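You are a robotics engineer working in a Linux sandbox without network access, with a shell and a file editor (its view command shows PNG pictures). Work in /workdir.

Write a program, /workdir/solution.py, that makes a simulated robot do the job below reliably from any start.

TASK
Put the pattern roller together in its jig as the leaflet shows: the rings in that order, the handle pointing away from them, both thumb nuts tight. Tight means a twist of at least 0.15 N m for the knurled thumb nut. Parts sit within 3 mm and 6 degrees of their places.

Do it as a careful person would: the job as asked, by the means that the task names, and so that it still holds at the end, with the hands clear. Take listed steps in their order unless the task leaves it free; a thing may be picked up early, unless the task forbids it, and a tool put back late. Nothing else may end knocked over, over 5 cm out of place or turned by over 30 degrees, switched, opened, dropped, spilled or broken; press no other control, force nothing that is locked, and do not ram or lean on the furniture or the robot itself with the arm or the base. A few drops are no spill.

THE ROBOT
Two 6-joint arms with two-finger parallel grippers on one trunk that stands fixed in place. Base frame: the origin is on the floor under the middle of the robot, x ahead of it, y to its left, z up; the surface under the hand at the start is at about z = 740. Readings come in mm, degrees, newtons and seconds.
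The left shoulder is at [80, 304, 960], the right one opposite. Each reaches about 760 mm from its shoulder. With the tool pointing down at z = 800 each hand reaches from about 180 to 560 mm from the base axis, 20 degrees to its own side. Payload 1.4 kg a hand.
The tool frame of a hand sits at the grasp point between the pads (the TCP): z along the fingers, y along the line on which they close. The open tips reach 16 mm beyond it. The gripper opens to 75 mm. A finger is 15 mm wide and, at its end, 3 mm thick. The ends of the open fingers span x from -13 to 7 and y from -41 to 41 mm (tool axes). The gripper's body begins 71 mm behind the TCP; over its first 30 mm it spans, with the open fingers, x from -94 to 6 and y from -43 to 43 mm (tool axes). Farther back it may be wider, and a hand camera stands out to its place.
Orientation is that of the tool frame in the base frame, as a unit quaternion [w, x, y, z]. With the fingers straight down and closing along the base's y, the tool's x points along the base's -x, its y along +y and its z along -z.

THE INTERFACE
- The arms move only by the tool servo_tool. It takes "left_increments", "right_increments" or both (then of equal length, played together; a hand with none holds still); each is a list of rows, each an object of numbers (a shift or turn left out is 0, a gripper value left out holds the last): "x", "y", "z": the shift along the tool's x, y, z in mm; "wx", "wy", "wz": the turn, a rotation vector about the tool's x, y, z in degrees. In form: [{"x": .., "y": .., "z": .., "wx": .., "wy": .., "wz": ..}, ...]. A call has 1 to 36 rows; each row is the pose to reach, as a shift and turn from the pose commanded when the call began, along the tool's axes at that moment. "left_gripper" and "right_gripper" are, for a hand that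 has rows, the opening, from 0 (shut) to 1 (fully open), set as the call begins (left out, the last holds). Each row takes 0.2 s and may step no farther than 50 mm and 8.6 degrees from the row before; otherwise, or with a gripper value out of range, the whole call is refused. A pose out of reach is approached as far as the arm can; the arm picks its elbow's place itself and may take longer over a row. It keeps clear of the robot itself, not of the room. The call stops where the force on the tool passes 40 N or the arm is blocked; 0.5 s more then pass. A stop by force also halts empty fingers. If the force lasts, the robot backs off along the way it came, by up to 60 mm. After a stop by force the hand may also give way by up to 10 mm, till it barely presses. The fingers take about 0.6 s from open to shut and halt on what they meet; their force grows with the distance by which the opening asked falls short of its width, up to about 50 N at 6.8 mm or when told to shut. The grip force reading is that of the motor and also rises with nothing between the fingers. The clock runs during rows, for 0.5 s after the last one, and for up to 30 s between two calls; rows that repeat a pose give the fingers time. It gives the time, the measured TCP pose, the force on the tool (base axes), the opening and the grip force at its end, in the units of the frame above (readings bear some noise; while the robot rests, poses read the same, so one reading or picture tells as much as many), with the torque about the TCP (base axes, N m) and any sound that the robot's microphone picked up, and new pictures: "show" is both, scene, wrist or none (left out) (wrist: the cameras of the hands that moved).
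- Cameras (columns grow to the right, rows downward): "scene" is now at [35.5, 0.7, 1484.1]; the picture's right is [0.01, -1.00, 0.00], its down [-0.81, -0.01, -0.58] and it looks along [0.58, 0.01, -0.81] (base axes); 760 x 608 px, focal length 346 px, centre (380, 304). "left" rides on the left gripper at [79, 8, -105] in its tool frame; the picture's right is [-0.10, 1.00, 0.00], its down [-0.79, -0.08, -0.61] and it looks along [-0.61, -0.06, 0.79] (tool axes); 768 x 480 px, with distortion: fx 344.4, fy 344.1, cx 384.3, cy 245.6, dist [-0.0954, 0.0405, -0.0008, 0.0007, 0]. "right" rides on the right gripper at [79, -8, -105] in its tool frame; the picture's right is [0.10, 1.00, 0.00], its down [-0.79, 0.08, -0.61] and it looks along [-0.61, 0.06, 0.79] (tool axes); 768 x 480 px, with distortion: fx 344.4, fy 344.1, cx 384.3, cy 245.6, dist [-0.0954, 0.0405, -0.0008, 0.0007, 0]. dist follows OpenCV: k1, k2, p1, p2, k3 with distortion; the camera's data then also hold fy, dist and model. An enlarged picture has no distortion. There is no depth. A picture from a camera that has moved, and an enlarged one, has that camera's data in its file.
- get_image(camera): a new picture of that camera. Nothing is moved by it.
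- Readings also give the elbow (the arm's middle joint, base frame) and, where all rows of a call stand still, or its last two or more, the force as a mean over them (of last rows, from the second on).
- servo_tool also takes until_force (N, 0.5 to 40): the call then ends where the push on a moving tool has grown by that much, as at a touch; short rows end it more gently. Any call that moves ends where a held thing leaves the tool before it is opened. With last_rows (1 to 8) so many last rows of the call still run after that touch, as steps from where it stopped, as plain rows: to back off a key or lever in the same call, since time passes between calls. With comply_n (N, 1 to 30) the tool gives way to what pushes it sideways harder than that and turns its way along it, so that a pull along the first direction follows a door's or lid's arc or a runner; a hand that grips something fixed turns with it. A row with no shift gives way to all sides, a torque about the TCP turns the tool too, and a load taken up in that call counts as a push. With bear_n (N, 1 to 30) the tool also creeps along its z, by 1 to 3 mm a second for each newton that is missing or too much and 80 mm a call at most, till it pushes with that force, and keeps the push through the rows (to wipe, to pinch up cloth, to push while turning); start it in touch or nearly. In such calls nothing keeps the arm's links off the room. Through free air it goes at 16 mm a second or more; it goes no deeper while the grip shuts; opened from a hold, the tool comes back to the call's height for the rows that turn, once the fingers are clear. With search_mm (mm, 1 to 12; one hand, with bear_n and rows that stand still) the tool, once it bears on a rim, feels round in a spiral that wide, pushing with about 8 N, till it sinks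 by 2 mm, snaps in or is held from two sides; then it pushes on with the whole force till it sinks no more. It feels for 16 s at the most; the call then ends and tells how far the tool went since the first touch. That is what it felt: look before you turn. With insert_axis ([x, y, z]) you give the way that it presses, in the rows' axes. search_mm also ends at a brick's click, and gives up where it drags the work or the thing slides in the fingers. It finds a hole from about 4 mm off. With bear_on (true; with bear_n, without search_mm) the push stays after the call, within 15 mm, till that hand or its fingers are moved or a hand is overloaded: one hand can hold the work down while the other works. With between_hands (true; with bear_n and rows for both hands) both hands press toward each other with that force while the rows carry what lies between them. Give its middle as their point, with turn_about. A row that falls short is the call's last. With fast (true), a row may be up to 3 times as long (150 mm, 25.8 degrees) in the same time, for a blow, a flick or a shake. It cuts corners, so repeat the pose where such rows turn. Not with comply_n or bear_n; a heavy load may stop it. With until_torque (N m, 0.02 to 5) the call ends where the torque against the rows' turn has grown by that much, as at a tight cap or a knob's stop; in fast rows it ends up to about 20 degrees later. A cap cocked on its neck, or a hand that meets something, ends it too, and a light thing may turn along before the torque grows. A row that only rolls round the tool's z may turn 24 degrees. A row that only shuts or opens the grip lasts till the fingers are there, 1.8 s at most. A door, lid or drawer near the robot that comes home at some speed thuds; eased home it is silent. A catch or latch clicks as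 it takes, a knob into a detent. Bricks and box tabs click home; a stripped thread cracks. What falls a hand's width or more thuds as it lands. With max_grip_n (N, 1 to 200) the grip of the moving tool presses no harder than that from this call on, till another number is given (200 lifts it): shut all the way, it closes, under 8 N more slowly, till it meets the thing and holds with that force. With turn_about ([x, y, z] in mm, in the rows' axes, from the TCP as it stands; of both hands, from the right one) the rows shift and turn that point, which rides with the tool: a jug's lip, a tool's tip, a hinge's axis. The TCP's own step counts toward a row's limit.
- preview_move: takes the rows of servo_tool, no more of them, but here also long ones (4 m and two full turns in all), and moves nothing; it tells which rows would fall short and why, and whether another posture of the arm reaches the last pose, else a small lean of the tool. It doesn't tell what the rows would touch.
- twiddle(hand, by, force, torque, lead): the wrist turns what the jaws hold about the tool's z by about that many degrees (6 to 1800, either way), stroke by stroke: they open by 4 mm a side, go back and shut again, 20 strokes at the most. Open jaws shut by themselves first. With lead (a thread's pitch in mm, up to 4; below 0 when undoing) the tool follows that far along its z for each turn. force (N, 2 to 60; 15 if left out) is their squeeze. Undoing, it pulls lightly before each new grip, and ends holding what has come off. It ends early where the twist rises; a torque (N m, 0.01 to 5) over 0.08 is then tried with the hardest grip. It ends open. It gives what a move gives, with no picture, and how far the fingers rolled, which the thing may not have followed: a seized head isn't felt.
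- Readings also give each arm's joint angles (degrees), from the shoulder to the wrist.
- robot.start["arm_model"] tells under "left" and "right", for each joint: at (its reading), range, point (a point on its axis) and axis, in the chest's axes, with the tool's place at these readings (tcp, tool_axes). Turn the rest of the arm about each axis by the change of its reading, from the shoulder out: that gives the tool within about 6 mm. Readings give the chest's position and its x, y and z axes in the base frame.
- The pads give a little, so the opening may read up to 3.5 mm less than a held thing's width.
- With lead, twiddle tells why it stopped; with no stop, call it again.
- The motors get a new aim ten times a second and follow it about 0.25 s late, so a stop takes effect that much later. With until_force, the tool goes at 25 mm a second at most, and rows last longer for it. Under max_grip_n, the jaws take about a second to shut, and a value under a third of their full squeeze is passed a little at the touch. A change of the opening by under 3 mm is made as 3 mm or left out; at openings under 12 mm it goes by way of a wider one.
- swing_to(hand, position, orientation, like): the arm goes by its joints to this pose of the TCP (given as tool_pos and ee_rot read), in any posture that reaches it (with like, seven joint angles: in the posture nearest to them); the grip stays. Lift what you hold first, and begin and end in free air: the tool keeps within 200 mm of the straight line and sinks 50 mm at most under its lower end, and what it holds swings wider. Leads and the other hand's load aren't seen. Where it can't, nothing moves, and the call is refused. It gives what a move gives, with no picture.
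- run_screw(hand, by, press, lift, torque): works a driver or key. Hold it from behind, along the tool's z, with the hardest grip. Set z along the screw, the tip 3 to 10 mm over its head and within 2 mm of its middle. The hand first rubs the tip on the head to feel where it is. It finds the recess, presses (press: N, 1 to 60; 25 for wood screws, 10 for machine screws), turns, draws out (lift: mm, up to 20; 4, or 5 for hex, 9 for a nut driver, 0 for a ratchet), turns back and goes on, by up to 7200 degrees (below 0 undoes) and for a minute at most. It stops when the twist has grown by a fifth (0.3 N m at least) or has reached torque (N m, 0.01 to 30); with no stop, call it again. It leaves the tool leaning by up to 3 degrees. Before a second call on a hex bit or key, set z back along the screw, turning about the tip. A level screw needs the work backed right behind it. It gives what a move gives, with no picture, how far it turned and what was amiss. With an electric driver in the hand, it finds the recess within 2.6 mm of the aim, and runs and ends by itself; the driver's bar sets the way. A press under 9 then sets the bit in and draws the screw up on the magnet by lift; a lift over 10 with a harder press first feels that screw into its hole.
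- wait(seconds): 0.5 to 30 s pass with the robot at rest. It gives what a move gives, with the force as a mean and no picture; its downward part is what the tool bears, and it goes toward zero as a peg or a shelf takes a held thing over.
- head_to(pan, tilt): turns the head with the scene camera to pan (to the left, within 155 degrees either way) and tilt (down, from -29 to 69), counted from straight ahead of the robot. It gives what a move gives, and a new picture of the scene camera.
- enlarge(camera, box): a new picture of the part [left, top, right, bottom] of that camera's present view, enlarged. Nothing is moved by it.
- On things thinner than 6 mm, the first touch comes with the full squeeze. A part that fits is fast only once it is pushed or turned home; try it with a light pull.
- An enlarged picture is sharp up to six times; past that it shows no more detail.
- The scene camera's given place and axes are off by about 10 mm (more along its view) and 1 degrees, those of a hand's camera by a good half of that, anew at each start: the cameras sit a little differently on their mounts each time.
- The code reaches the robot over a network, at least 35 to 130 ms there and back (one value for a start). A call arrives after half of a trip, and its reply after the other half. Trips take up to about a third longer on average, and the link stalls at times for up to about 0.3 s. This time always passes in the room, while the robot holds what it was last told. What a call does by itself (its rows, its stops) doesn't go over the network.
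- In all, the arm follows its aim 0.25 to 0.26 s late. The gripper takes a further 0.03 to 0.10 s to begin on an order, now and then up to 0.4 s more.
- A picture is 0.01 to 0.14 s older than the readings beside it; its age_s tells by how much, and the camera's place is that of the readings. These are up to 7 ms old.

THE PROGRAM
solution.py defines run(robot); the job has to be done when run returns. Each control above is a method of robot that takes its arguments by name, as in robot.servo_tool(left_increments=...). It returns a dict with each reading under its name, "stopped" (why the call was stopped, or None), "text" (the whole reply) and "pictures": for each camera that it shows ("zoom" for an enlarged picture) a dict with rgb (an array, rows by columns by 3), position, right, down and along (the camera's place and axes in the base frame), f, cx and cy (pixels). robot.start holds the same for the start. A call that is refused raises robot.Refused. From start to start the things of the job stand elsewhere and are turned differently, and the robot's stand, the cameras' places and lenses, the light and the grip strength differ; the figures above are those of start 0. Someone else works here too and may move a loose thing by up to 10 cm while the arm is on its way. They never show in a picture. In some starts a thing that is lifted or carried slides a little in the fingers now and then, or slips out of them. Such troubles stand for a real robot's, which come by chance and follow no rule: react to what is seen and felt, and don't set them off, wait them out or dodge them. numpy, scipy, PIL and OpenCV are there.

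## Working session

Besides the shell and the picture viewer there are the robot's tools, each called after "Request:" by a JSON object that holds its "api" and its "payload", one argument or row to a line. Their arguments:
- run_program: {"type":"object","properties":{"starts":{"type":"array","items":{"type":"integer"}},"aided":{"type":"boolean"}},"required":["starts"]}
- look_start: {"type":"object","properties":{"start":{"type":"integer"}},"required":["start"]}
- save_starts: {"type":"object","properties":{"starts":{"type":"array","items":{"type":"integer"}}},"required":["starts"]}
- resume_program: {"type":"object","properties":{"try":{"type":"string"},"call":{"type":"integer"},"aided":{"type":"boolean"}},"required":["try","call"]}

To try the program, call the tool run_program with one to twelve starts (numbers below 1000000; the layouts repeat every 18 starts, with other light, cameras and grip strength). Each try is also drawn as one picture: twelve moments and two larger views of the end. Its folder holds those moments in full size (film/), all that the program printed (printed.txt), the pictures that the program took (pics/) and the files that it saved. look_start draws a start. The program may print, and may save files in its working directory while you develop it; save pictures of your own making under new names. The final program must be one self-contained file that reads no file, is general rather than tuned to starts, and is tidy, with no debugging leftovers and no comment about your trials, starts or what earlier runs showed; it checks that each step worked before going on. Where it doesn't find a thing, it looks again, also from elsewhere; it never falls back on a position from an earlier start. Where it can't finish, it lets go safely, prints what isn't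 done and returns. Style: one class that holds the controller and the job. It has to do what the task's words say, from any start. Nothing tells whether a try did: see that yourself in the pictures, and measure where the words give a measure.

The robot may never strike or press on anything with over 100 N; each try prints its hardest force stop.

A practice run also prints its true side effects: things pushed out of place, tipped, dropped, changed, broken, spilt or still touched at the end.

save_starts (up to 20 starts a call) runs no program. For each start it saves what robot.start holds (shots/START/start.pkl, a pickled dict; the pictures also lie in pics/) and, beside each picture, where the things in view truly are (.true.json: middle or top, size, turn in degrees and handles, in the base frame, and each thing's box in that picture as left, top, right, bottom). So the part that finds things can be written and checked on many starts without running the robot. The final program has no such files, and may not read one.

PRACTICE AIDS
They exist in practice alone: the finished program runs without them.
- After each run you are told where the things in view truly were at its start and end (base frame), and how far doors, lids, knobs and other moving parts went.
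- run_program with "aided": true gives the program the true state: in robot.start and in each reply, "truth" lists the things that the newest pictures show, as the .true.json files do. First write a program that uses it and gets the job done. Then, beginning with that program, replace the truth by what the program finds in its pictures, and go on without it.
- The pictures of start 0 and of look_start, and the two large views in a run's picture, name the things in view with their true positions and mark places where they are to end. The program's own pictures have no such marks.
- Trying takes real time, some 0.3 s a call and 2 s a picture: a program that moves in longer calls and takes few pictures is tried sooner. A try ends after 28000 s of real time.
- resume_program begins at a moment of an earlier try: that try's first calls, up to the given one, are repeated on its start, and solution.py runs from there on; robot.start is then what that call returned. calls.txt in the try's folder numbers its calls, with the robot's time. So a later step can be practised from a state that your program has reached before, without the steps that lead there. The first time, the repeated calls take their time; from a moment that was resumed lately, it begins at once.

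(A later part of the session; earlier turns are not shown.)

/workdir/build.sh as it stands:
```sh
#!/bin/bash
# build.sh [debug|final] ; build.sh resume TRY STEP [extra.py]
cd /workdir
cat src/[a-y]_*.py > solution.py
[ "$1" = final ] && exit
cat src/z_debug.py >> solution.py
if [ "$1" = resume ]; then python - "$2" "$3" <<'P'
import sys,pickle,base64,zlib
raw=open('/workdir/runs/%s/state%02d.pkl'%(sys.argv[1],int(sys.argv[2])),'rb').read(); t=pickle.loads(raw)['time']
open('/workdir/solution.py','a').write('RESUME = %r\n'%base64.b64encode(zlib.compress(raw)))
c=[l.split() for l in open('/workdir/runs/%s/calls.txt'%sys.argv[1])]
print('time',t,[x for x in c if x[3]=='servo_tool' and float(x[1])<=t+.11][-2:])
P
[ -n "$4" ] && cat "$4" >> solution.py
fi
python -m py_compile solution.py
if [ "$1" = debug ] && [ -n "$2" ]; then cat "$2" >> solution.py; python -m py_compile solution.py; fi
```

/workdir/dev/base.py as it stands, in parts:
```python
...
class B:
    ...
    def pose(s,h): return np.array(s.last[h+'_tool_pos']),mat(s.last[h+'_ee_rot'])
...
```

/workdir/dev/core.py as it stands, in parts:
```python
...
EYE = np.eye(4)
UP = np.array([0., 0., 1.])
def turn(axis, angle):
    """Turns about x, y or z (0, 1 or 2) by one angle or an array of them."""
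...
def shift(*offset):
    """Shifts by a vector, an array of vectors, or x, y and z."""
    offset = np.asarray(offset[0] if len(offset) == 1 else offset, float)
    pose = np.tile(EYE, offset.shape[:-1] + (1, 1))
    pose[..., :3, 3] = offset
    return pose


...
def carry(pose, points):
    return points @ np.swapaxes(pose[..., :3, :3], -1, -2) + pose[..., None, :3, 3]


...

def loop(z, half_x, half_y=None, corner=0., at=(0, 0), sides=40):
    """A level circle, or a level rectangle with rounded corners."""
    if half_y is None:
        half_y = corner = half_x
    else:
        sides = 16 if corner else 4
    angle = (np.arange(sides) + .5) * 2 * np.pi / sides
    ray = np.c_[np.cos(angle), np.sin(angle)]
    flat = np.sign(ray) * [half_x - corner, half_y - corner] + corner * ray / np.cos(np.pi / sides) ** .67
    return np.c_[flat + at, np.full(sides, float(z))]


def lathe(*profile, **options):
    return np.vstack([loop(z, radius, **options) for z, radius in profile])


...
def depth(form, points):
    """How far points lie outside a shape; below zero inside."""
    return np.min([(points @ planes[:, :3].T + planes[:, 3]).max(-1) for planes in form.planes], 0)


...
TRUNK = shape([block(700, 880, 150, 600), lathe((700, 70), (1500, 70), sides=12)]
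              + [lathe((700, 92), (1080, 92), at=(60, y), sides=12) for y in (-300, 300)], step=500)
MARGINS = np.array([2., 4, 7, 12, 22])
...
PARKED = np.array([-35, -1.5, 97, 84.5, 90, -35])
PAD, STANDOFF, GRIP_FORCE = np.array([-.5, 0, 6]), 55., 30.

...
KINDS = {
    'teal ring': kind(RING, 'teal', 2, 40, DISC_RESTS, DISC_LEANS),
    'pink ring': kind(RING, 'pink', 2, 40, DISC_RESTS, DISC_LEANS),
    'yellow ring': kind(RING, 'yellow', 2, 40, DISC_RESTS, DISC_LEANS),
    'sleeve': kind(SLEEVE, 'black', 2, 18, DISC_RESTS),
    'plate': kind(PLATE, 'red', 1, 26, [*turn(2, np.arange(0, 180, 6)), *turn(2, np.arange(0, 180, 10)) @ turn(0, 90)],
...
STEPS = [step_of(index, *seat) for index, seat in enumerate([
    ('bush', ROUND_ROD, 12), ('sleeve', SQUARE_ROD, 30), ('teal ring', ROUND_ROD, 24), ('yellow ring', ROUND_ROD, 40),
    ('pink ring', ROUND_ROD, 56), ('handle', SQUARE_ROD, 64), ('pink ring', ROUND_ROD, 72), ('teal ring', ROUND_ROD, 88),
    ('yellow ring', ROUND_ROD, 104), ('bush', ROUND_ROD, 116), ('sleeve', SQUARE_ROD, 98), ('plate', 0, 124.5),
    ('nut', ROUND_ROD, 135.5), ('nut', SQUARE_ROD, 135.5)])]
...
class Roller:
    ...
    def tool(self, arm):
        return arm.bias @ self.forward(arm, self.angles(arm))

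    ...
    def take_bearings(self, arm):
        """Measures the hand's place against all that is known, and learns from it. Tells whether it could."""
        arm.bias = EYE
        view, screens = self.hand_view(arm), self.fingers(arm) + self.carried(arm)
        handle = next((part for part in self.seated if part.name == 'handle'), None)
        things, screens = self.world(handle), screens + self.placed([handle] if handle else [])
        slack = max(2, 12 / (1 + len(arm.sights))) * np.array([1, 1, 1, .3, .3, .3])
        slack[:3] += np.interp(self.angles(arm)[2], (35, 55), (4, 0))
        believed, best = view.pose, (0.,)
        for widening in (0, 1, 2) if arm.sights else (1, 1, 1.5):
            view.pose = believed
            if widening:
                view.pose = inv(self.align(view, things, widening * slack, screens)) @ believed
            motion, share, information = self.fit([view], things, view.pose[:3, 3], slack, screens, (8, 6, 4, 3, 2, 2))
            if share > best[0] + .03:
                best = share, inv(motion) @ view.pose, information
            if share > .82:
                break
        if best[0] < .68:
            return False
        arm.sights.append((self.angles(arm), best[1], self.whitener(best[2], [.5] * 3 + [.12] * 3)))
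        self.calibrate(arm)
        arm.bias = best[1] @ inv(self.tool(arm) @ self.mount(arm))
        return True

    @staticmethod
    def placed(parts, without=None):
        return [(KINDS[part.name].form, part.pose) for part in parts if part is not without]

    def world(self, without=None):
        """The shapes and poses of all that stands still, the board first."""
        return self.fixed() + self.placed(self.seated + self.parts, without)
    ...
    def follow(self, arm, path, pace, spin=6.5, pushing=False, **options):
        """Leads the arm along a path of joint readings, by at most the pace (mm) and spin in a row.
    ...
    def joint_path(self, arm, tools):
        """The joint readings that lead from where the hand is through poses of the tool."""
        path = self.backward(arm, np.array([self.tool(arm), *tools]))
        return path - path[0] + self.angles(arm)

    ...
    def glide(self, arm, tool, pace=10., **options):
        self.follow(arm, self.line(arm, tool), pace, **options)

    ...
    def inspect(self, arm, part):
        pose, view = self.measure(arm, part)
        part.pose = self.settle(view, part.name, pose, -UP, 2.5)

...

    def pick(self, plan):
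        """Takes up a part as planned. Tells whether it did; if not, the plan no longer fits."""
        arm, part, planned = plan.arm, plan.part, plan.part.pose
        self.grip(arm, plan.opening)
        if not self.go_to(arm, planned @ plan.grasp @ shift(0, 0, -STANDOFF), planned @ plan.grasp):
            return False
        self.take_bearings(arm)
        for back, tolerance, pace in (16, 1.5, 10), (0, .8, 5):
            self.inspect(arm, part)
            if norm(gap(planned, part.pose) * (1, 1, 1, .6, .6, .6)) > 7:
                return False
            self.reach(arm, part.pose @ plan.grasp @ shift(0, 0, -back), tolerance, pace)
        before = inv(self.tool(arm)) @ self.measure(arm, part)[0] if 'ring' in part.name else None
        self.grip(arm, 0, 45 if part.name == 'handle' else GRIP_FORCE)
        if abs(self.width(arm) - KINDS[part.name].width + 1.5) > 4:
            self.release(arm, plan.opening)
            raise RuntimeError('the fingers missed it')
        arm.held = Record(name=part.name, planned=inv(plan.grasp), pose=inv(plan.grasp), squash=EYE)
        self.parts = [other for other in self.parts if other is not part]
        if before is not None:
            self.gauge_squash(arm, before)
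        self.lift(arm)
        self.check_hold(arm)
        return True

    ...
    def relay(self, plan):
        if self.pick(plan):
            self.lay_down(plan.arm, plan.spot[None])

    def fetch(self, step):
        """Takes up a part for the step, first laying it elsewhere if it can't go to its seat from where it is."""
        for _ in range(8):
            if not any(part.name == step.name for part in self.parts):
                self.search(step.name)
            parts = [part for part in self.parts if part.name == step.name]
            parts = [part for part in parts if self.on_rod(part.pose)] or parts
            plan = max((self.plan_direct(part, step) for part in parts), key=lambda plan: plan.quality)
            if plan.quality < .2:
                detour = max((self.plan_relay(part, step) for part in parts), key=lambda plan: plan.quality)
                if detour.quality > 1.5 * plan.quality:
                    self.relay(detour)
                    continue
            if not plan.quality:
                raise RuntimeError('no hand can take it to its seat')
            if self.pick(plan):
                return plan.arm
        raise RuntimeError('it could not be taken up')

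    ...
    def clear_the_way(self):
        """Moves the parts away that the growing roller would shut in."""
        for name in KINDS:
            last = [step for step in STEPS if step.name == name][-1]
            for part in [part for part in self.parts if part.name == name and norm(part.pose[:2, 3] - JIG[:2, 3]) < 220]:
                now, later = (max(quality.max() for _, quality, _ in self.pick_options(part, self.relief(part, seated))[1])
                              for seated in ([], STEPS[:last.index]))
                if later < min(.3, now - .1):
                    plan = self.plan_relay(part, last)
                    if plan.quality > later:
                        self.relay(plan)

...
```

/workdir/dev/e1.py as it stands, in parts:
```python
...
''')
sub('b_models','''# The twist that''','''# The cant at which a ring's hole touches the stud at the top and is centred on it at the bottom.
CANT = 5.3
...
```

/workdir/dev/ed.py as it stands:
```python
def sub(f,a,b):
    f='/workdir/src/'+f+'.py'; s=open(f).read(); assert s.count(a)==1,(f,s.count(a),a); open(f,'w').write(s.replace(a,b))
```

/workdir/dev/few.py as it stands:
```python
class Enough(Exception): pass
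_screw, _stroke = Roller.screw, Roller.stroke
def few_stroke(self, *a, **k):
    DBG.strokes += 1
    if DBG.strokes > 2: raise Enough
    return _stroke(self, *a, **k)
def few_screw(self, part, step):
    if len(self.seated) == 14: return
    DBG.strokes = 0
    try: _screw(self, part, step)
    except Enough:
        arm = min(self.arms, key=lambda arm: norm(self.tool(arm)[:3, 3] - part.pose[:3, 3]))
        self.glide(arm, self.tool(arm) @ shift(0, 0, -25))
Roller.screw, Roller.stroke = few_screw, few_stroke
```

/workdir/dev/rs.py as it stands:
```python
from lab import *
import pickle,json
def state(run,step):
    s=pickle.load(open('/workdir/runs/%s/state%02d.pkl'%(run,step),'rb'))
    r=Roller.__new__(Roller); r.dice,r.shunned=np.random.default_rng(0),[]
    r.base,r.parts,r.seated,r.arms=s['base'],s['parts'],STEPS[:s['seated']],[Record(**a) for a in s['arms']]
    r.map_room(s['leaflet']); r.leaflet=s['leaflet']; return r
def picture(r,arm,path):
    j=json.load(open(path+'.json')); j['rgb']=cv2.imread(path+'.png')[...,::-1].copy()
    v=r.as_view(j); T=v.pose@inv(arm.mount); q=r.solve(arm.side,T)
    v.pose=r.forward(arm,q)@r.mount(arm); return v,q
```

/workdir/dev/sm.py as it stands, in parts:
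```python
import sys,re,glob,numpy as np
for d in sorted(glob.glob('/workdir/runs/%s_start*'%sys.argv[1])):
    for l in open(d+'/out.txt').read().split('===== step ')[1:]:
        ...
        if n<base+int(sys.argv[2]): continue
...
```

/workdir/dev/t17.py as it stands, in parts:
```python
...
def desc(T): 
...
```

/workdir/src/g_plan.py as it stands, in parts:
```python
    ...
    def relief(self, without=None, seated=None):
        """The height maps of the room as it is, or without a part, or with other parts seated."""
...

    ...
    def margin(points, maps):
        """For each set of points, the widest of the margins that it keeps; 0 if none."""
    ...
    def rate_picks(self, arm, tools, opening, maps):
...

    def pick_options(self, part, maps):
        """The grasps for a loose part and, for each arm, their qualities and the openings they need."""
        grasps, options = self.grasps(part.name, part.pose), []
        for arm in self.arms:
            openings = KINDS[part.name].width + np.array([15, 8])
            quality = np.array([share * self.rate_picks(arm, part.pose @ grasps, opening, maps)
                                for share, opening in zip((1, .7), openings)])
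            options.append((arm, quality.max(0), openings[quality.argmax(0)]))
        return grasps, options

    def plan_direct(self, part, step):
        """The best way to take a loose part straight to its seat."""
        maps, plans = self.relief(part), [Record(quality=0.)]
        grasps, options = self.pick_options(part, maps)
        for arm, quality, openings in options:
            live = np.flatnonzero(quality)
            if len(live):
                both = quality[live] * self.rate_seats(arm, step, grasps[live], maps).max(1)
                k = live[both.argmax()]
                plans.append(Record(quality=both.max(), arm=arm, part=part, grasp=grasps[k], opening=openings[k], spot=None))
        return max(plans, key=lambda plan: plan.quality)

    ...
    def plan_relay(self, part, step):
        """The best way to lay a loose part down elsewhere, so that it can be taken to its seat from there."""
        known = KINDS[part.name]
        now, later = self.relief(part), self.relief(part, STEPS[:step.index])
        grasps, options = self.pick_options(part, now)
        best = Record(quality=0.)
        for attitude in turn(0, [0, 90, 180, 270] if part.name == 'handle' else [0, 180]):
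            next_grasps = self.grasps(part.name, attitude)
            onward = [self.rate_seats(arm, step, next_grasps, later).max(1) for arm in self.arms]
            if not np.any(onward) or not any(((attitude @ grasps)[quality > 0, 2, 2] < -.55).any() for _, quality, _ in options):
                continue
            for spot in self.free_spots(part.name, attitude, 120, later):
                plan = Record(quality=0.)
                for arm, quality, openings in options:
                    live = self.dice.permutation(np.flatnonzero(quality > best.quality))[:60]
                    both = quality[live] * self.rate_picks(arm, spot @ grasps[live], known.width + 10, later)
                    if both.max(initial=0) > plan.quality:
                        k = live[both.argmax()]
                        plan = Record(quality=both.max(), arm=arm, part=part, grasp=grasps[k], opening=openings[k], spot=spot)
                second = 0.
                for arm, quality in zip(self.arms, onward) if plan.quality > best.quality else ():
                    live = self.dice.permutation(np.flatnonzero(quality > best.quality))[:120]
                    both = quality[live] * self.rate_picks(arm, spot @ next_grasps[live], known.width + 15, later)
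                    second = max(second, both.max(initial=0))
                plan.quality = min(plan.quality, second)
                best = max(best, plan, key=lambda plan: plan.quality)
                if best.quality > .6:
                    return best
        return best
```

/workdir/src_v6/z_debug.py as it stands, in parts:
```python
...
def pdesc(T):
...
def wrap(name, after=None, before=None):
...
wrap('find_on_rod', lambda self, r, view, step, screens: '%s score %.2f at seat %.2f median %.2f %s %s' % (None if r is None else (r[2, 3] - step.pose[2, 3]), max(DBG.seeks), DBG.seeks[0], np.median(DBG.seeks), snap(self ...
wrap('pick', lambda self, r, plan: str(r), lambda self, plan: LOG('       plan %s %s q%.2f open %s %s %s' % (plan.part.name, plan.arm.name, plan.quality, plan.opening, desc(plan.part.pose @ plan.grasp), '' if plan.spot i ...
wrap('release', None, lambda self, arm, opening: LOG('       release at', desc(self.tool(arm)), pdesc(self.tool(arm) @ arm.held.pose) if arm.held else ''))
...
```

```bash
cd /workdir/dev && cat > e2.py <<'E'
from ed import sub
sub('b_models','lathe((700, 92), (1080, 92), at=(60, y), sides=12)','lathe((700, 72), (1080, 72), at=(60, y), sides=12)')
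sub('g_plan','''grasp=grasps[k], opening=openings[k], spot=None))''','''grasp=grasps[k], opening=openings[k]))''')
sub('g_plan','''                        plan = Record(quality=both.max(), arm=arm, part=part, grasp=grasps[k], opening=openings[k], spot=spot)''',
'''                        plan = Record(quality=both.max(), arm=arm, part=part, grasp=grasps[k], opening=openings[k],
                                      spot=spot, carry_out=self.relay)''')
open('/workdir/src/g_plan.py','a').write('''
    def plan_drag(self, part, step):
        """The best way to drag a loose part, with the shut fingertips on its top, to where it can be taken up."""
        form, best = KINDS[part.name].form, Record(quality=0.)
        now, later = self.relief(part), self.relief(part, STEPS[:step.index])
        plumb = carry(part.pose, form.corners).mean(0) + np.arange(30, 0, -.2)[:, None] * UP
        top = plumb[(depth(form, carry(inv(part.pose), plumb)) < 0).argmax()]
        tilts = (turn(0, np.arange(-45, 46, 15))[:, None] @ turn(1, np.arange(135, 211, 15))).reshape(-1, 4, 4)
        tools = (turn(2, np.arange(0, 360, 15))[:, None] @ tilts).reshape(-1, 4, 4)
        tips = carry(tools, loop(16, 6.8, 3))
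        tools = shift(top + HOVER * UP - np.c_[tips[..., :2].mean(1), tips[..., 2].min(1)]) @ tools
        starts = [self.rate_picks(arm, tools, 0, now) for arm in self.arms]
        for way in lathe((0, 35), (0, 60), sides=14):
            spot, track = shift(way) @ part.pose, shift(np.linspace(way / 6, way, 6))
            if (abs(spot[:2, 3]) > np.maximum(abs(part.pose[:2, 3]) + 1, (135, 365))).any():
                continue
            if not self.margin(carry(track @ part.pose, form.skin) + 4 * UP, now).all():
                continue
            onward = self.ease_of_picking(part.name, spot, later)
            for arm, start in zip(self.arms, starts) if onward > best.quality else ():
                live = tools[start > 0]
                quality = np.minimum(start[start > 0], self.rate_picks(arm, track[1::2, None] @ live, 0, now).min(0))
                if onward * quality.max(initial=0) > best.quality:
                    best = Record(quality=onward * quality.max(), arm=arm, part=part, opening=0, spot=spot,
                                  grasp=inv(part.pose) @ live[quality.argmax()], carry_out=self.drag)
        return best

    def plan_detour(self, part, step):
        """The best way to get a loose part to a better place."""
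        plan = self.plan_relay(part, step)
        return plan if plan.quality > .1 else finest([plan, self.plan_drag(part, step)])
''')
sub('g_plan','''    def pick_options(self, part, maps):
        """The grasps for a loose part and, for each arm, their qualities and the openings they need."""
        grasps, options = self.grasps(part.name, part.pose), []
        for arm in self.arms:
            openings = KINDS[part.name].width + np.array([15, 8])
            quality = np.array([share * self.rate_picks(arm, part.pose @ grasps, opening, maps)
                                for share, opening in zip((1, .7), openings)])
            options.append((arm, quality.max(0), openings[quality.argmax(0)]))
        return grasps, options
''','''    def pick_options(self, name, pose, maps):
        """The grasps for a loose part and, for each arm, their qualities and the openings they need."""
        grasps, options = self.grasps(name, pose), []
        for arm in self.arms:
            openings = KINDS[name].width + np.array([15, 8])
            quality = np.array([share * self.rate_picks(arm, pose @ grasps, opening, maps)
                                for share, opening in zip((1, .7), openings)])
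            options.append((arm, quality.max(0), openings[quality.argmax(0)]))
        return grasps, options

    def ease_of_picking(self, name, pose, maps):
        return max(quality.max(initial=0) for _, quality, _ in self.pick_options(name, pose, maps)[1])
''')
sub('g_plan','grasps, options = self.pick_options(part, maps)','grasps, options = self.pick_options(part.name, part.pose, maps)')
sub('g_plan','grasps, options = self.pick_options(part, now)','grasps, options = self.pick_options(part.name, part.pose, now)')
sub('g_plan','return max(plans, key=lambda plan: plan.quality)','return finest(plans)')
sub('g_plan','best = max(best, plan, key=lambda plan: plan.quality)','best = finest([best, plan])')
sub('k_nuts','return max(plans, key=lambda plan: plan.quality)','return finest(plans)')
sub('a_head','''def loop(z,''','''def finest(plans):
    return max(plans, key=lambda plan: plan.quality)


def loop(z,''')
sub('b_models','''PAD, STANDOFF, GRIP_FORCE = np.array([-.5, 0, 6]), 55., 30.''','''PAD, STANDOFF, HOVER, GRIP_FORCE = np.array([-.5, 0, 6]), 55., 2., 30.''')
sub('j_work','''    def pick(self, plan):
        """Takes up a part as planned. Tells whether it did; if not, the plan no longer fits."""
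''','''    def approach(self, plan):
        """Takes the hand to a part as planned. Tells whether it did; if not, the plan no longer fits."""
''')
sub('j_work','''        before = inv(self.tool(arm))''','''        return True

    def pick(self, plan):
        """Takes up a part, unless the plan no longer fits. Tells whether it did."""
        arm, part = plan.arm, plan.part
        if not self.approach(plan):
            return False
        before = inv(self.tool(arm))''')
sub('j_work','''    def fetch(self, step):''','''    def drag(self, plan):
        """Presses the fingertips lightly on a part and drags it along."""
        arm, part, way = plan.arm, plan.part, plan.spot[:3, 3] - plan.part.pose[:3, 3]
        if self.approach(plan):
            track = shift(np.linspace(0, way, 9) - (HOVER + 2.5) * UP)
            self.follow(arm, self.joint_path(arm, track @ part.pose @ plan.grasp), 2.5, pushing=True)
            part.pose = shift(way) @ part.pose
            self.glide(arm, self.tool(arm) @ shift(0, 0, -STANDOFF))
            self.inspect(arm, part)

    def fetch(self, step):''')
sub('j_work','''            plan = max((self.plan_direct(part, step) for part in parts), key=lambda plan: plan.quality)
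            if plan.quality < .2:
                detour = max((self.plan_relay(part, step) for part in parts), key=lambda plan: plan.quality)
                if detour.quality > 1.5 * plan.quality:
                    self.relay(detour)''','''            plan = finest(self.plan_direct(part, step) for part in parts)
            if plan.quality < .2:
                detour = finest(self.plan_detour(part, step) for part in parts)
                if detour.quality > 1.5 * plan.quality:
                    detour.carry_out(detour)''')
sub('y_main','''                now, later = (max(quality.max() for _, quality, _ in self.pick_options(part, self.relief(part, seated))[1])
                              for seated in ([], STEPS[:last.index]))
                if later < min(.3, now - .1):
                    plan = self.plan_relay(part, last)
                    if plan.quality > later:
                        self.relay(plan)''','''                now, later = (self.ease_of_picking(name, part.pose, self.relief(part, seated))
                              for seated in ([], STEPS[:last.index]))
                if later <= np.clip(now - .1, 0, .3):
                    plan = self.plan_detour(part, last)
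                    if plan.quality > later:
                        plan.carry_out(plan)''')
sub('z_debug',"wrap('pick', lambda self, r, plan: str(r),","wrap('approach', lambda self, r, plan: None if r else 'NO',")
sub('z_debug',"'' if plan.spot is None else 'to ' + pdesc(plan.spot)","'' if not hasattr(plan, 'spot') else plan.carry_out.__name__ + ' to ' + pdesc(plan.spot)")
E
python e2.py && cat > t33.py <<'E'
from rs import *
from t17 import desc
for run,st,nm,k in (('026_start9',0,'bush',9),('026_start9',5,'bush',9),('026_start14',8,'yellow ring',8)):
    r=state(run,st); p=[p for p in r.parts if p.name==nm][0]
    for a in r.arms: a.bias=EYE
    for f in r.plan_direct,r.plan_relay,r.plan_drag:
        t=time.time(); pl=f(p,STEPS[k]); print(run,st,f.__name__,'%.2f %.1fs'%(pl.quality,time.time()-t),(pl.arm.name,desc(p.pose@pl.grasp),(p.pose@pl.grasp)[:3,3],getattr(pl,'spot',EYE)[:3,3]) if pl.quality else '')
E
python t33.py
```

```text
026_start9 0 plan_direct 0.00 0.4s 
026_start9 0 plan_relay 0.00 1.0s 
026_start9 0 plan_drag 0.04 2.0s ('left', 'h  30 l  0 r-45', array([81.29, 16.44, 23.49]), array([113.42,  61.62,   4.05]))
026_start9 5 plan_direct 0.00 0.4s 
026_start9 5 plan_relay 0.00 1.0s 
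026_start9 5 plan_drag 0.00 1.9s ('left', 'h   0 l 11 r-45', array([82.8 , 17.57, 24.34]), array([86.94, 67.67,  4.05]))
026_start14 8 plan_direct 0.69 0.6s ('left', 'h -15 l-20 r 13', array([-160.03,  218.34,   19.49]), array([0., 0., 0.]))
026_start14 8 plan_relay 0.00 3.4s 
026_start14 8 plan_drag 1.00 2.4s ('left', 'h  -0 l-13 r-30', array([-150.99,  227.94,   34.01]), array([-155.13,  255.81,    5.6 ]))
```

```bash
cd /workdir/dev && cat > t34.py <<'E'
from rs import *
for st in (0,9):
    r=state('026_start9',st); p=[p for p in state('026_start9',0).parts if p.name=='bush'][0]
    r.parts=[q for q in r.parts if norm(q.pose[:3,3]-p.pose[:3,3])>5]
    for a in r.arms: a.bias=EYE
    maps=r.relief(p); ys=np.arange(140,-121,-20); print('   ',ys)
    for x in (135,120,105,87,70,50): print('%3d'%x,np.array([int(100*r.ease_of_picking('bush',shift(x,y,4.05),maps)) for y in ys]+[-100])[:])
E
python t34.py
```

```text
    [ 140  120  100   80   60   40   20    0  -20  -40  -60  -80 -100 -120]
135 [ 100  100   94   90   90   74    0    0    0    0    0   37   31   28 -100]
120 [  68   89  100  100   90   52    0    0    0    0   76   88    0    0 -100]
105 [  19   45   90  100   81   28    0    0    0   79  100  100   63   66 -100]
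 87 [   0    0   45   90   23    0    0    0    0   60  100  100  100  100 -100]
 70 [   0    0   20    0    0    0    0    0    0    0   90  100  100  100 -100]
 50 [  90   63   74    5    0    0    0    0    0   14   96  100  100  100 -100]
    [ 140  120  100   80   60   40   20    0  -20  -40  -60  -80 -100 -120]
135 [ 100  100  100  100   84   36    0    0    0    0    0   23   53   81 -100]
120 [ 100  100  100  100   86   22    0    0    0    0    0    0   25   99 -100]
105 [ 100  100  100   90   16    0    0    0    0    0    0    0    0   90 -100]
 87 [ 100  100   90    5    3    0    0    0    0    0    0    0    0   41 -100]
 70 [ 100  100   72    0    0    0    0    0    0    0    0    0    0    0 -100]
 50 [ 100  100  100    4    0    0    0    0    0    0    0    0    0    0 -100]
```

```bash
cd /workdir/dev && cat > e3.py <<'E'
from ed import sub
sub('g_plan','def plan_drag(self, part, step):','def plan_drag(self, part):')
sub('g_plan','self.plan_drag(part, step)','self.plan_drag(part)')
sub('g_plan','''        form, best = KINDS[part.name].form, Record(quality=0.)
        now, later = self.relief(part), self.relief(part, STEPS[:step.index])
''','''        form, maps, best = KINDS[part.name].form, self.relief(part), Record(quality=0.)
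''')
sub('g_plan','self.rate_picks(arm, tools, 0, now)','self.rate_picks(arm, tools, 0, maps)')
sub('g_plan','4 * UP, now).all()','4 * UP, maps).all()')
sub('g_plan','self.ease_of_picking(part.name, spot, later)','self.ease_of_picking(part.name, spot, maps)')
sub('g_plan','@ live, 0, now).min(0))','@ live, 0, maps).min(0))')
sub('g_plan','lathe((0, 35), (0, 60), sides=14)','lathe((0, 35), (0, 60), (0, 90), sides=14)')
sub('y_main','''        """Moves the parts away that the growing roller would shut in."""
        for name in KINDS:''','''        """Moves the parts away that the growing roller would shut in. A part may need two moves."""
        for name in 2 * list(KINDS):''')
E
python e3.py && sed -i 's/pl=f(p,STEPS\[k\])/pl=f(p,STEPS[k]) if f!=r.plan_drag else f(p)/' t33.py && python t33.py && cd .. && ./build.sh debug dev/few.py
```

```text
026_start9 0 plan_direct 0.00 0.3s 
026_start9 0 plan_relay 0.00 0.9s 
026_start9 0 plan_drag 0.54 1.9s ('right', 'h -15 l 11 r 45', array([80.12, -2.85, 24.34]), array([ 86.94, -84.91,   4.05]))
026_start9 5 plan_direct 0.00 0.3s 
026_start9 5 plan_relay 0.00 0.9s 
026_start9 5 plan_drag 0.43 1.8s ('right', 'h -15 l 11 r 45', array([80.12, -2.85, 24.34]), array([ 86.94, -84.91,   4.05]))
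026_start14 8 plan_direct 0.69 0.6s ('left', 'h -15 l-20 r 13', array([-160.03,  218.34,   19.49]), array([0., 0., 0.]))
026_start14 8 plan_relay 0.00 3.3s 
026_start14 8 plan_drag 1.00 2.7s ('left', 'h  -0 l-13 r-30', array([-150.99,  227.94,   34.01]), array([-155.13,  255.81,    5.6 ]))
```

Request:
{"api": "run_program", "payload": {
  "starts": [9,14],
  "aided": true
}}

```text
start 9: the program ran to its end; ended at 853 s after 789 calls; force stops 0; side effects: none; picture: runs/030_start9/film.png
truly, at the start (base frame, mm): white bush middle [559.0, 215.0, 756.0], turned 131.0 degrees; teal pattern ring middle [507.0, 436.0, 760.0], turned -73.0 degrees; yellow pattern ring middle [511.0, 149.0, 760.0], turned -90.0 degrees; pink pattern ring middle [577.0, 277.0, 760.0], turned 85.0 degrees; pink pattern ring middle [619.0, 207.0, 760.0], turned -128.0 degrees; teal pattern ring middle [420.0, 431.0, 760.0], turned 139.0 degrees; yellow pattern ring middle [439.0, 283.0, 760.0], turned 53.0 degrees; white bush middle [622.0, 77.0, 756.0], turned 31.0 degrees; black sleeve middle [438.0, -138.0, 774.0], turned -144.0 degrees; black sleeve middle [429.0, -90.0, 774.0], turned -49.0 degrees; wooden handle middle [358.0, -119.0, 752.0], turned -92.0 degrees; side plate middle [500.0, -130.0, 761.0], turned -87.0 degrees; knurled thumb nut middle [562.0, -67.0, 759.0], turned 77.0 degrees; knurled thumb nut middle [663.0, -61.0, 759.0], turned -117.0 degrees; roller frame middle [570.0, 90.0, 823.0], turned -90.0 degrees; roller project board middle [535.0, 70.0, 753.0], turned -90.0 degrees
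truly, at the end (base frame, mm): white bush middle [570.0, 115.0, 764.0], turned 121.0 degrees; teal pattern ring middle [571.0, 114.0, 840.0], turned -105.0 degrees; yellow pattern ring middle [570.0, 115.0, 856.0], turned -90.0 degrees; pink pattern ring middle [570.0, 114.0, 824.0], turned 61.0 degrees; pink pattern ring middle [571.0, 115.0, 808.0], turned -128.0 degrees; teal pattern ring middle [570.0, 115.0, 776.0], turned 81.0 degrees; yellow pattern ring middle [570.0, 115.0, 792.0], turned 3.0 degrees; white bush middle [622.0, 76.0, 756.0], turned 32.0 degrees; black sleeve middle [570.0, 65.0, 782.0], turned -152.0 degrees; black sleeve middle [429.0, -90.0, 774.0], turned -49.0 degrees; wooden handle middle [571.0, 14.0, 815.0], turned -90.0 degrees; side plate middle [500.0, -130.0, 761.0], turned -87.0 degrees; knurled thumb nut middle [562.0, -67.0, 759.0], turned 77.0 degrees; knurled thumb nut middle [663.0, -61.0, 759.0], turned -117.0 degrees
Preparing: the left hand can't take its bearings
Making room: it is not where it was
Making room: it is not where it was
Step 3, teal ring: it is not where it was
Step 6, handle: it is not to be seen on its rod
Step 10, bush: no hand can take it to its seat
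Step 10, bush: no hand can take it to its seat
Step 10, bush: no hand can take it to its seat
Not done: bush, sleeve, plate, nut, nut.

start 14: the program ran to its end; ended at 737 s after 641 calls; force stops 0; side effects: none; picture: runs/030_start14/film.png
truly, at the start (base frame, mm): white bush middle [476.0, 144.0, 756.0], turned 34.0 degrees; teal pattern ring middle [357.0, 432.0, 760.0], turned 30.0 degrees; yellow pattern ring middle [241.0, 143.0, 760.0], turned 178.0 degrees; pink pattern ring middle [468.0, 280.0, 760.0], turned 37.0 degrees; pink pattern ring middle [237.0, 49.0, 760.0], turned 174.0 degrees; teal pattern ring middle [480.0, 384.0, 760.0], turned 124.0 degrees; yellow pattern ring middle [229.0, 290.0, 758.0], turned 78.0 degrees; white bush middle [326.0, 138.0, 756.0], turned 89.0 degrees; black sleeve middle [284.0, -202.0, 774.0], turned -146.0 degrees; black sleeve middle [300.0, -81.0, 774.0], turned -142.0 degrees; wooden handle middle [410.0, -131.0, 764.0], turned -93.0 degrees; side plate middle [350.0, -130.0, 761.0], turned -87.0 degrees; knurled thumb nut middle [304.0, 51.0, 759.0], turned -117.0 degrees; knurled thumb nut middle [290.0, -2.0, 759.0], turned -111.0 degrees; roller frame middle [420.0, 90.0, 823.0], turned -90.0 degrees; roller project board middle [385.0, 70.0, 753.0], turned -90.0 degrees
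truly, at the end (base frame, mm): teal pattern ring middle [420.0, 116.0, 840.0], turned -48.0 degrees; yellow pattern ring middle [420.0, 115.0, 792.0], turned 166.0 degrees; pink pattern ring middle [420.0, 115.0, 808.0], turned -54.0 degrees; pink pattern ring middle [421.0, 115.0, 824.0], turned -160.0 degrees; teal pattern ring middle [420.0, 115.0, 776.0], turned 34.0 degrees; yellow pattern ring middle [420.0, 115.0, 856.0], turned -176.0 degrees; white bush middle [420.0, 115.0, 764.0], turned -42.0 degrees; black sleeve middle [420.0, 65.0, 851.0], turned 177.0 degrees; black sleeve middle [420.0, 65.0, 782.0], turned -92.0 degrees; wooden handle middle [419.0, 14.0, 815.0], turned -91.0 degrees; side plate middle [420.0, 90.0, 877.0], turned -91.0 degrees; knurled thumb nut middle [420.0, 115.0, 893.0], turned -40.0 degrees; knurled thumb nut middle [409.0, -14.0, 759.0], turned 75.0 degrees; teal t-shirt middle [579.0, -446.0, 772.0], its own corners (two of the hem, then the upper outer ends) [[491.0, -453.0, 742.0], [564.0, -441.0, 741.0], [624.0, -544.0, 741.0], [520.0, -370.0, 741.0]], the middle of its top edge [666.0, -469.0, 742.0], 21% lying open
Step 14, nut: it slipped out of the fingers
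Step 14, nut: no hand can take it to its seat
Step 14, nut: no hand can take it to its seat
Not done: nut.
```

```bash
cd /workdir && (cd dev; python sb.py 030; python sm.py 030 3); sed -n 1,75p runs/030_start9/out.txt | cut -c1-210
```

```text
bush 3 true-believed along/across/z [ 0.    0.11 -0.49] [0.08 0.32 0.32]
sleeve 3 true-believed along/across/z [-0.56  0.29 -0.37] [0.18 0.15 0.64]
ring 12 true-believed along/across/z [ 0.07  0.04 -0.2 ] [0.8  0.2  0.75]
   2 [-0.77 -0.36] [-0.56  0.24  0.12]
   3 [-0.9  -0.05] [-0.48  0.14  0.17]
   4 [-0.47  2.08] [ 0.81 -0.06 -0.37]
   6 [-0.55  0.75] [ 0.1  -0.14 -0.65]
   7 [0.03 0.24] [ 0.14  0.03 -0.72]
   8 [ 0.88 -0.08] [0.4  0.03 0.27]
plate 1 true-believed along/across/z [-0.6  -0.2   0.37] [0. 0. 0.]
nut 1 true-believed along/across/z [-0.27 -0.36  0.37] [0. 0. 0.]
bush 141.8 3 of 3 ok at [-0.06  0.13 -0.24 -0.37] [0.41 0.11 0.51 0.02] failed at 
bush 120.8 3 of 3 ok at [ 0.28 -0.08 -0.98 -0.04] [0.11 0.55 0.18 0.35] failed at 
sleeve 141.8 3 of 3 ok at [-0.06  0.08 -0.58 -0.39] [0.45 0.13 0.56 0.09] failed at 
sleeve 120.8 3 of 3 ok at [ 0.29 -0.01 -0.3   0.12] [0.44 0.76 0.57 1.1 ] failed at 
ring 141.8 12 of 13 ok at [-0.14 -0.11 -0.19 -0.23] [0.32 0.56 0.56 0.79] failed at [-0.01  0.14  2.    1.45]
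ring 120.8 12 of 18 ok at [ 0.04  0.1  -0.95 -0.07] [0.53 0.31 0.57 0.31] failed at [-0.41  0.21  3.38  2.56]
handle 141.8 2 of 2 ok at [-0.42 -0.06  0.9   0.15] [0.42 0.26 0.3  0.95] failed at 
handle 120.8 2 of 2 ok at [ 0.32  0.32  0.04 -1.22] [0.32 0.02 0.76 0.12] failed at 
plate 141.8 1 of 1 ok at [ 0.4  0.2 -0.7 -0.7] [0. 0. 0. 0.] failed at 
nut 141.8 1 of 1 ok at [-0.57  0.2   0.48 -0.19] [0. 0. 0. 0.] failed at 
9 4 pink 12 l h-50 l35 r0 0.958 err [ 1.3 -1.7 -1.2] tilt 0.1 corr [-1.2  0.8  1.3] [0.3 0.3 0.3] q3 52
       travel left to [-249.5  450.3  266.2] h0 l-0 r-0 pace [ 4. 26. 36.]
       travel right to [-249.5 -450.3  266.2] h-0 l-0 r0 pace [ 4. 12. 19.]
   6.1 survey: #1  [50 57 57]
       travel left to [161.4 109.1 176.7] h-54 l-12 r-6 pace [ 4. 26. 36.]
  36.3 sight_fingers: [ 0.4  2.9 -0.   0.4 -0.5  0.1] [90]
  36.3 take_bearings: left False off [0. 0. 0. 0. 0. 0.] bias [0. 0. 0.] q3 123 v [0. 0. 0.]#2 [15 19 15]
  36.3 allowed: NO 
  36.3 allowed: NO 
  36.3 allowed: NO 
  36.3 allowed: NO 
  36.3 allowed: NO 
  36.3 allowed: NO 
       travel left to [166.5 291.8 222.1] h-57 l6 r-5 pace [ 4. 24. 36.]
  41.4 take_bearings: left False off [0. 0. 0. 0. 0. 0.] bias [0. 0. 0.] q3 114 v [0. 0. 0.]#3 [19 28 32]
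       travel left to [132.1 -76.8 165.3] h-171 l-0 r5 pace [ 4. 36. 36.]
  48.3 take_bearings: left False off [0. 0. 0. 0. 0. 0.] bias [0. 0. 0.] q3 128 v [0. 0. 0.]#4 [31 23 31]
  48.3 allowed: NO 
  48.3 allowed: NO 
  48.3 allowed: NO 
  48.3 allowed: NO 
  48.3 allowed: NO 
  48.3 allowed: NO 
  48.3 allowed: NO 
  48.3 allowed: NO 
  48.3 allowed: NO 
  48.3 allowed: NO 
  48.3 allowed: NO 
  48.3 allowed: NO 
       travel left to [150.   26.6 198.8] h-73 l-22 r11 pace [ 4. 36. 36.]
  55.6 take_bearings: left False off [0. 0. 0. 0. 0. 0.] bias [0. 0. 0.] q3 113 v [0. 0. 0.]#5 [20 22 18]
       travel left to [178.8 221.3 217.2] h-60 l-4 r4 pace [ 4. 24. 36.]
  59.9 take_bearings: left False off [0. 0. 0. 0. 0. 0.] bias [0. 0. 0.] q3 125 v [0. 0. 0.]#6 [20 18 23]
       travel left to [159.9 -34.8 194. ] h-137 l23 r11 pace [ 4. 31. 36.]
  65.3 take_bearings: left False off [0. 0. 0. 0. 0. 0.] bias [0. 0. 0.] q3 128 v [0. 0. 0.]#7 [20 21 22]
       travel left to [249.3  79.3 138.9] h-100 l23 r-24 pace [ 4. 20. 36.]
  69.7 take_bearings: left False off [0. 0. 0. 0. 0. 0.] bias [0. 0. 0.] q3 104 v [0. 0. 0.]#8 [23 24 26]
       travel left to [171.7 298.1 275.7] h0 l0 r-1 pace [ 4. 34. 36.]
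  78.9 survey: #9 teal ring [-28. 366.   8.]; teal ring [-115.  361.    8.]; pink ring [ 84. 137.   8.]; pink ring [ 42. 207.   8.]; yellow ring [-96. 213.   8.]; yellow ring [-24.  79.   8.]; sleeve [ -97. -20
  99.4 survey: #10 teal ring [-28. 366.   8.]; teal ring [-115.  361.    8.]; pink ring [ 84. 137.   8.]; pink ring [ 42. 207.   8.]; yellow ring [-24.  79.   8.]; yellow ring [-96. 213.   8.]; sleeve [ -97. -2
       travel left to [-122.7  139.5  186.8] h-4 l13 r5 pace [ 4. 34. 36.]
 123.2 take_bearings: left True off [11.  12.8 16.9 -1.  -5.2 -2.2] bias [-0.  0.  0.] q3 88 v [0. 0. 0.] [87]
       travel left to [-152.6  449.   241.4] h2 l25 r-18 pace [ 4. 32. 36.]
 127.2 take_bearings: left True off [ 0.7  4.7  7.8  0.  -1.9  0.2] bias [ 0.4  0.3 -0.6] q3 67 v [0. 0. 0.] [24 88]
       travel left to [-225.4 -198.2  158.4] h17 l27 r-10 pace [ 4. 36. 36.]
 133.8 take_bearings: left True off [ 0.5  0.5 -0.3  0.4  0.3  0. ] bias [0.  0.2 0.1] q3 65 v [0. 0. 0.] [88]
       travel left to [-67.  304.3 172.9] h-82 l12 r37 pace [ 4. 36. 36.]
 139.0 take_bearings: left True off [-1.9 -1.3 -0.4 -0.  -0.2 -0.1] bias [-0.3 -0.1 -0.1] q3 122 v [0. 0. 0.] [86]
       travel left to [ 57.6 -19.5 195.5] h-121 l9 r29 pace [ 4. 36. 36.]
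 143.4 take_bearings: left True off [ 7.8  2.1 -4.8  0.   0.4  0.1] bias [ 0.1  0.1 -0.1] q3 36 v [-19.  -4.   7.] [42 84]
 143.4 allowed: NO 
 143.4 allowed: NO 
       travel left to [ 72.3 292.2 218.3] h-86 l25 r24 pace [ 4. 33. 36.]
 148.6 take_bearings: left True off [-1.5 -0.1  0.1 -0.   0.1  0.1] bias [-0.4  0.3 -0.2] q3 34 v [-18.  -3.   6.] [86]
       travel left to [-307.1  389.2  270.1] h-2 l5 r1 pace [ 4. 36. 36.]
       travel right to [-149.3 -173.9  191.7] h36 l19 r-4 pace [ 4. 36. 36.]
 159.0 sight_fingers: [-12.3   2.   11.9  -0.    0.2   0.1] [88]
 159.0 take_bearings: right True off [16.2 16.8  6.  -2.9 -1.7  7.2] bias [0. 0. 0.] q3 91 v [0. 0. 0.] [96]
       travel right to [-284.2   11.4  169.5] h-23 l29 r1 pace [ 4. 26. 36.]
 163.6 take_bearings: right True off [ 5.9 -2.8  2.4 -1.1 -0.8  0.1] bias [ 0.1 -0.1  0.2] q3 73 v [0. 0. 0.] [42 94]
       travel right to [  16.1 -404.8  169.7] h43 l37 r-0 pace [ 4. 36. 36.]
 169.2 take_bearings: right True off [-2.  -0.5 -3.3  0.5  0.1 -0.1] bias [-0.2  0.   0.1] q3 79 v [0. 0. 0.] [84]
       travel right to [-153.9 -100.8  120.9] h149 l-26 r-28 pace [ 4. 36. 36.]
 174.4 take_bearings: right True off [-0.9 -0.9 -1.1 -0.2 -0.1  0.1] bias [-0.3 -0.  -0.3] q3 126 v [0. 0. 0.] [90]
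       travel right to [  84.1 -143.2  139.1] h130 l13 r-24 pace [ 4. 31. 36.]
 178.7 take_bearings: right True off [-2.2 -3.9 -0.4  0.   0.1 -0.2] bias [0.2 0.  0. ] q3 29 v [6. 9. 0.] [92]
 178.7 allowed: NO 
 178.7 allowed: NO 
 178.7 allowed: NO 
 178.7 allowed: NO 
 178.7 allowed: NO 
 178.7 allowed: NO 
       travel right to [-66.5  14.8 207.7] h150 l-25 r-12 pace [ 4. 27. 36.]
 183.0 take_bearings: right True off [ 0.6  1.6 -0.2  0.   0.   0.2] bias [ 0.6  0.4 -0. ] q3 30 v [ 7.  7. -0.] [94]
       travel right to [-302.4 -518.1  267.9] h8 l-1 r1 pace [ 4. 36. 36.]
       plan bush right q0.57 open 0 [80.  -2.8 24.3] h-15 l11 r45 drag to [ 86.9 -84.8   4.1] ax[-0.  0.] yaw0.0
```

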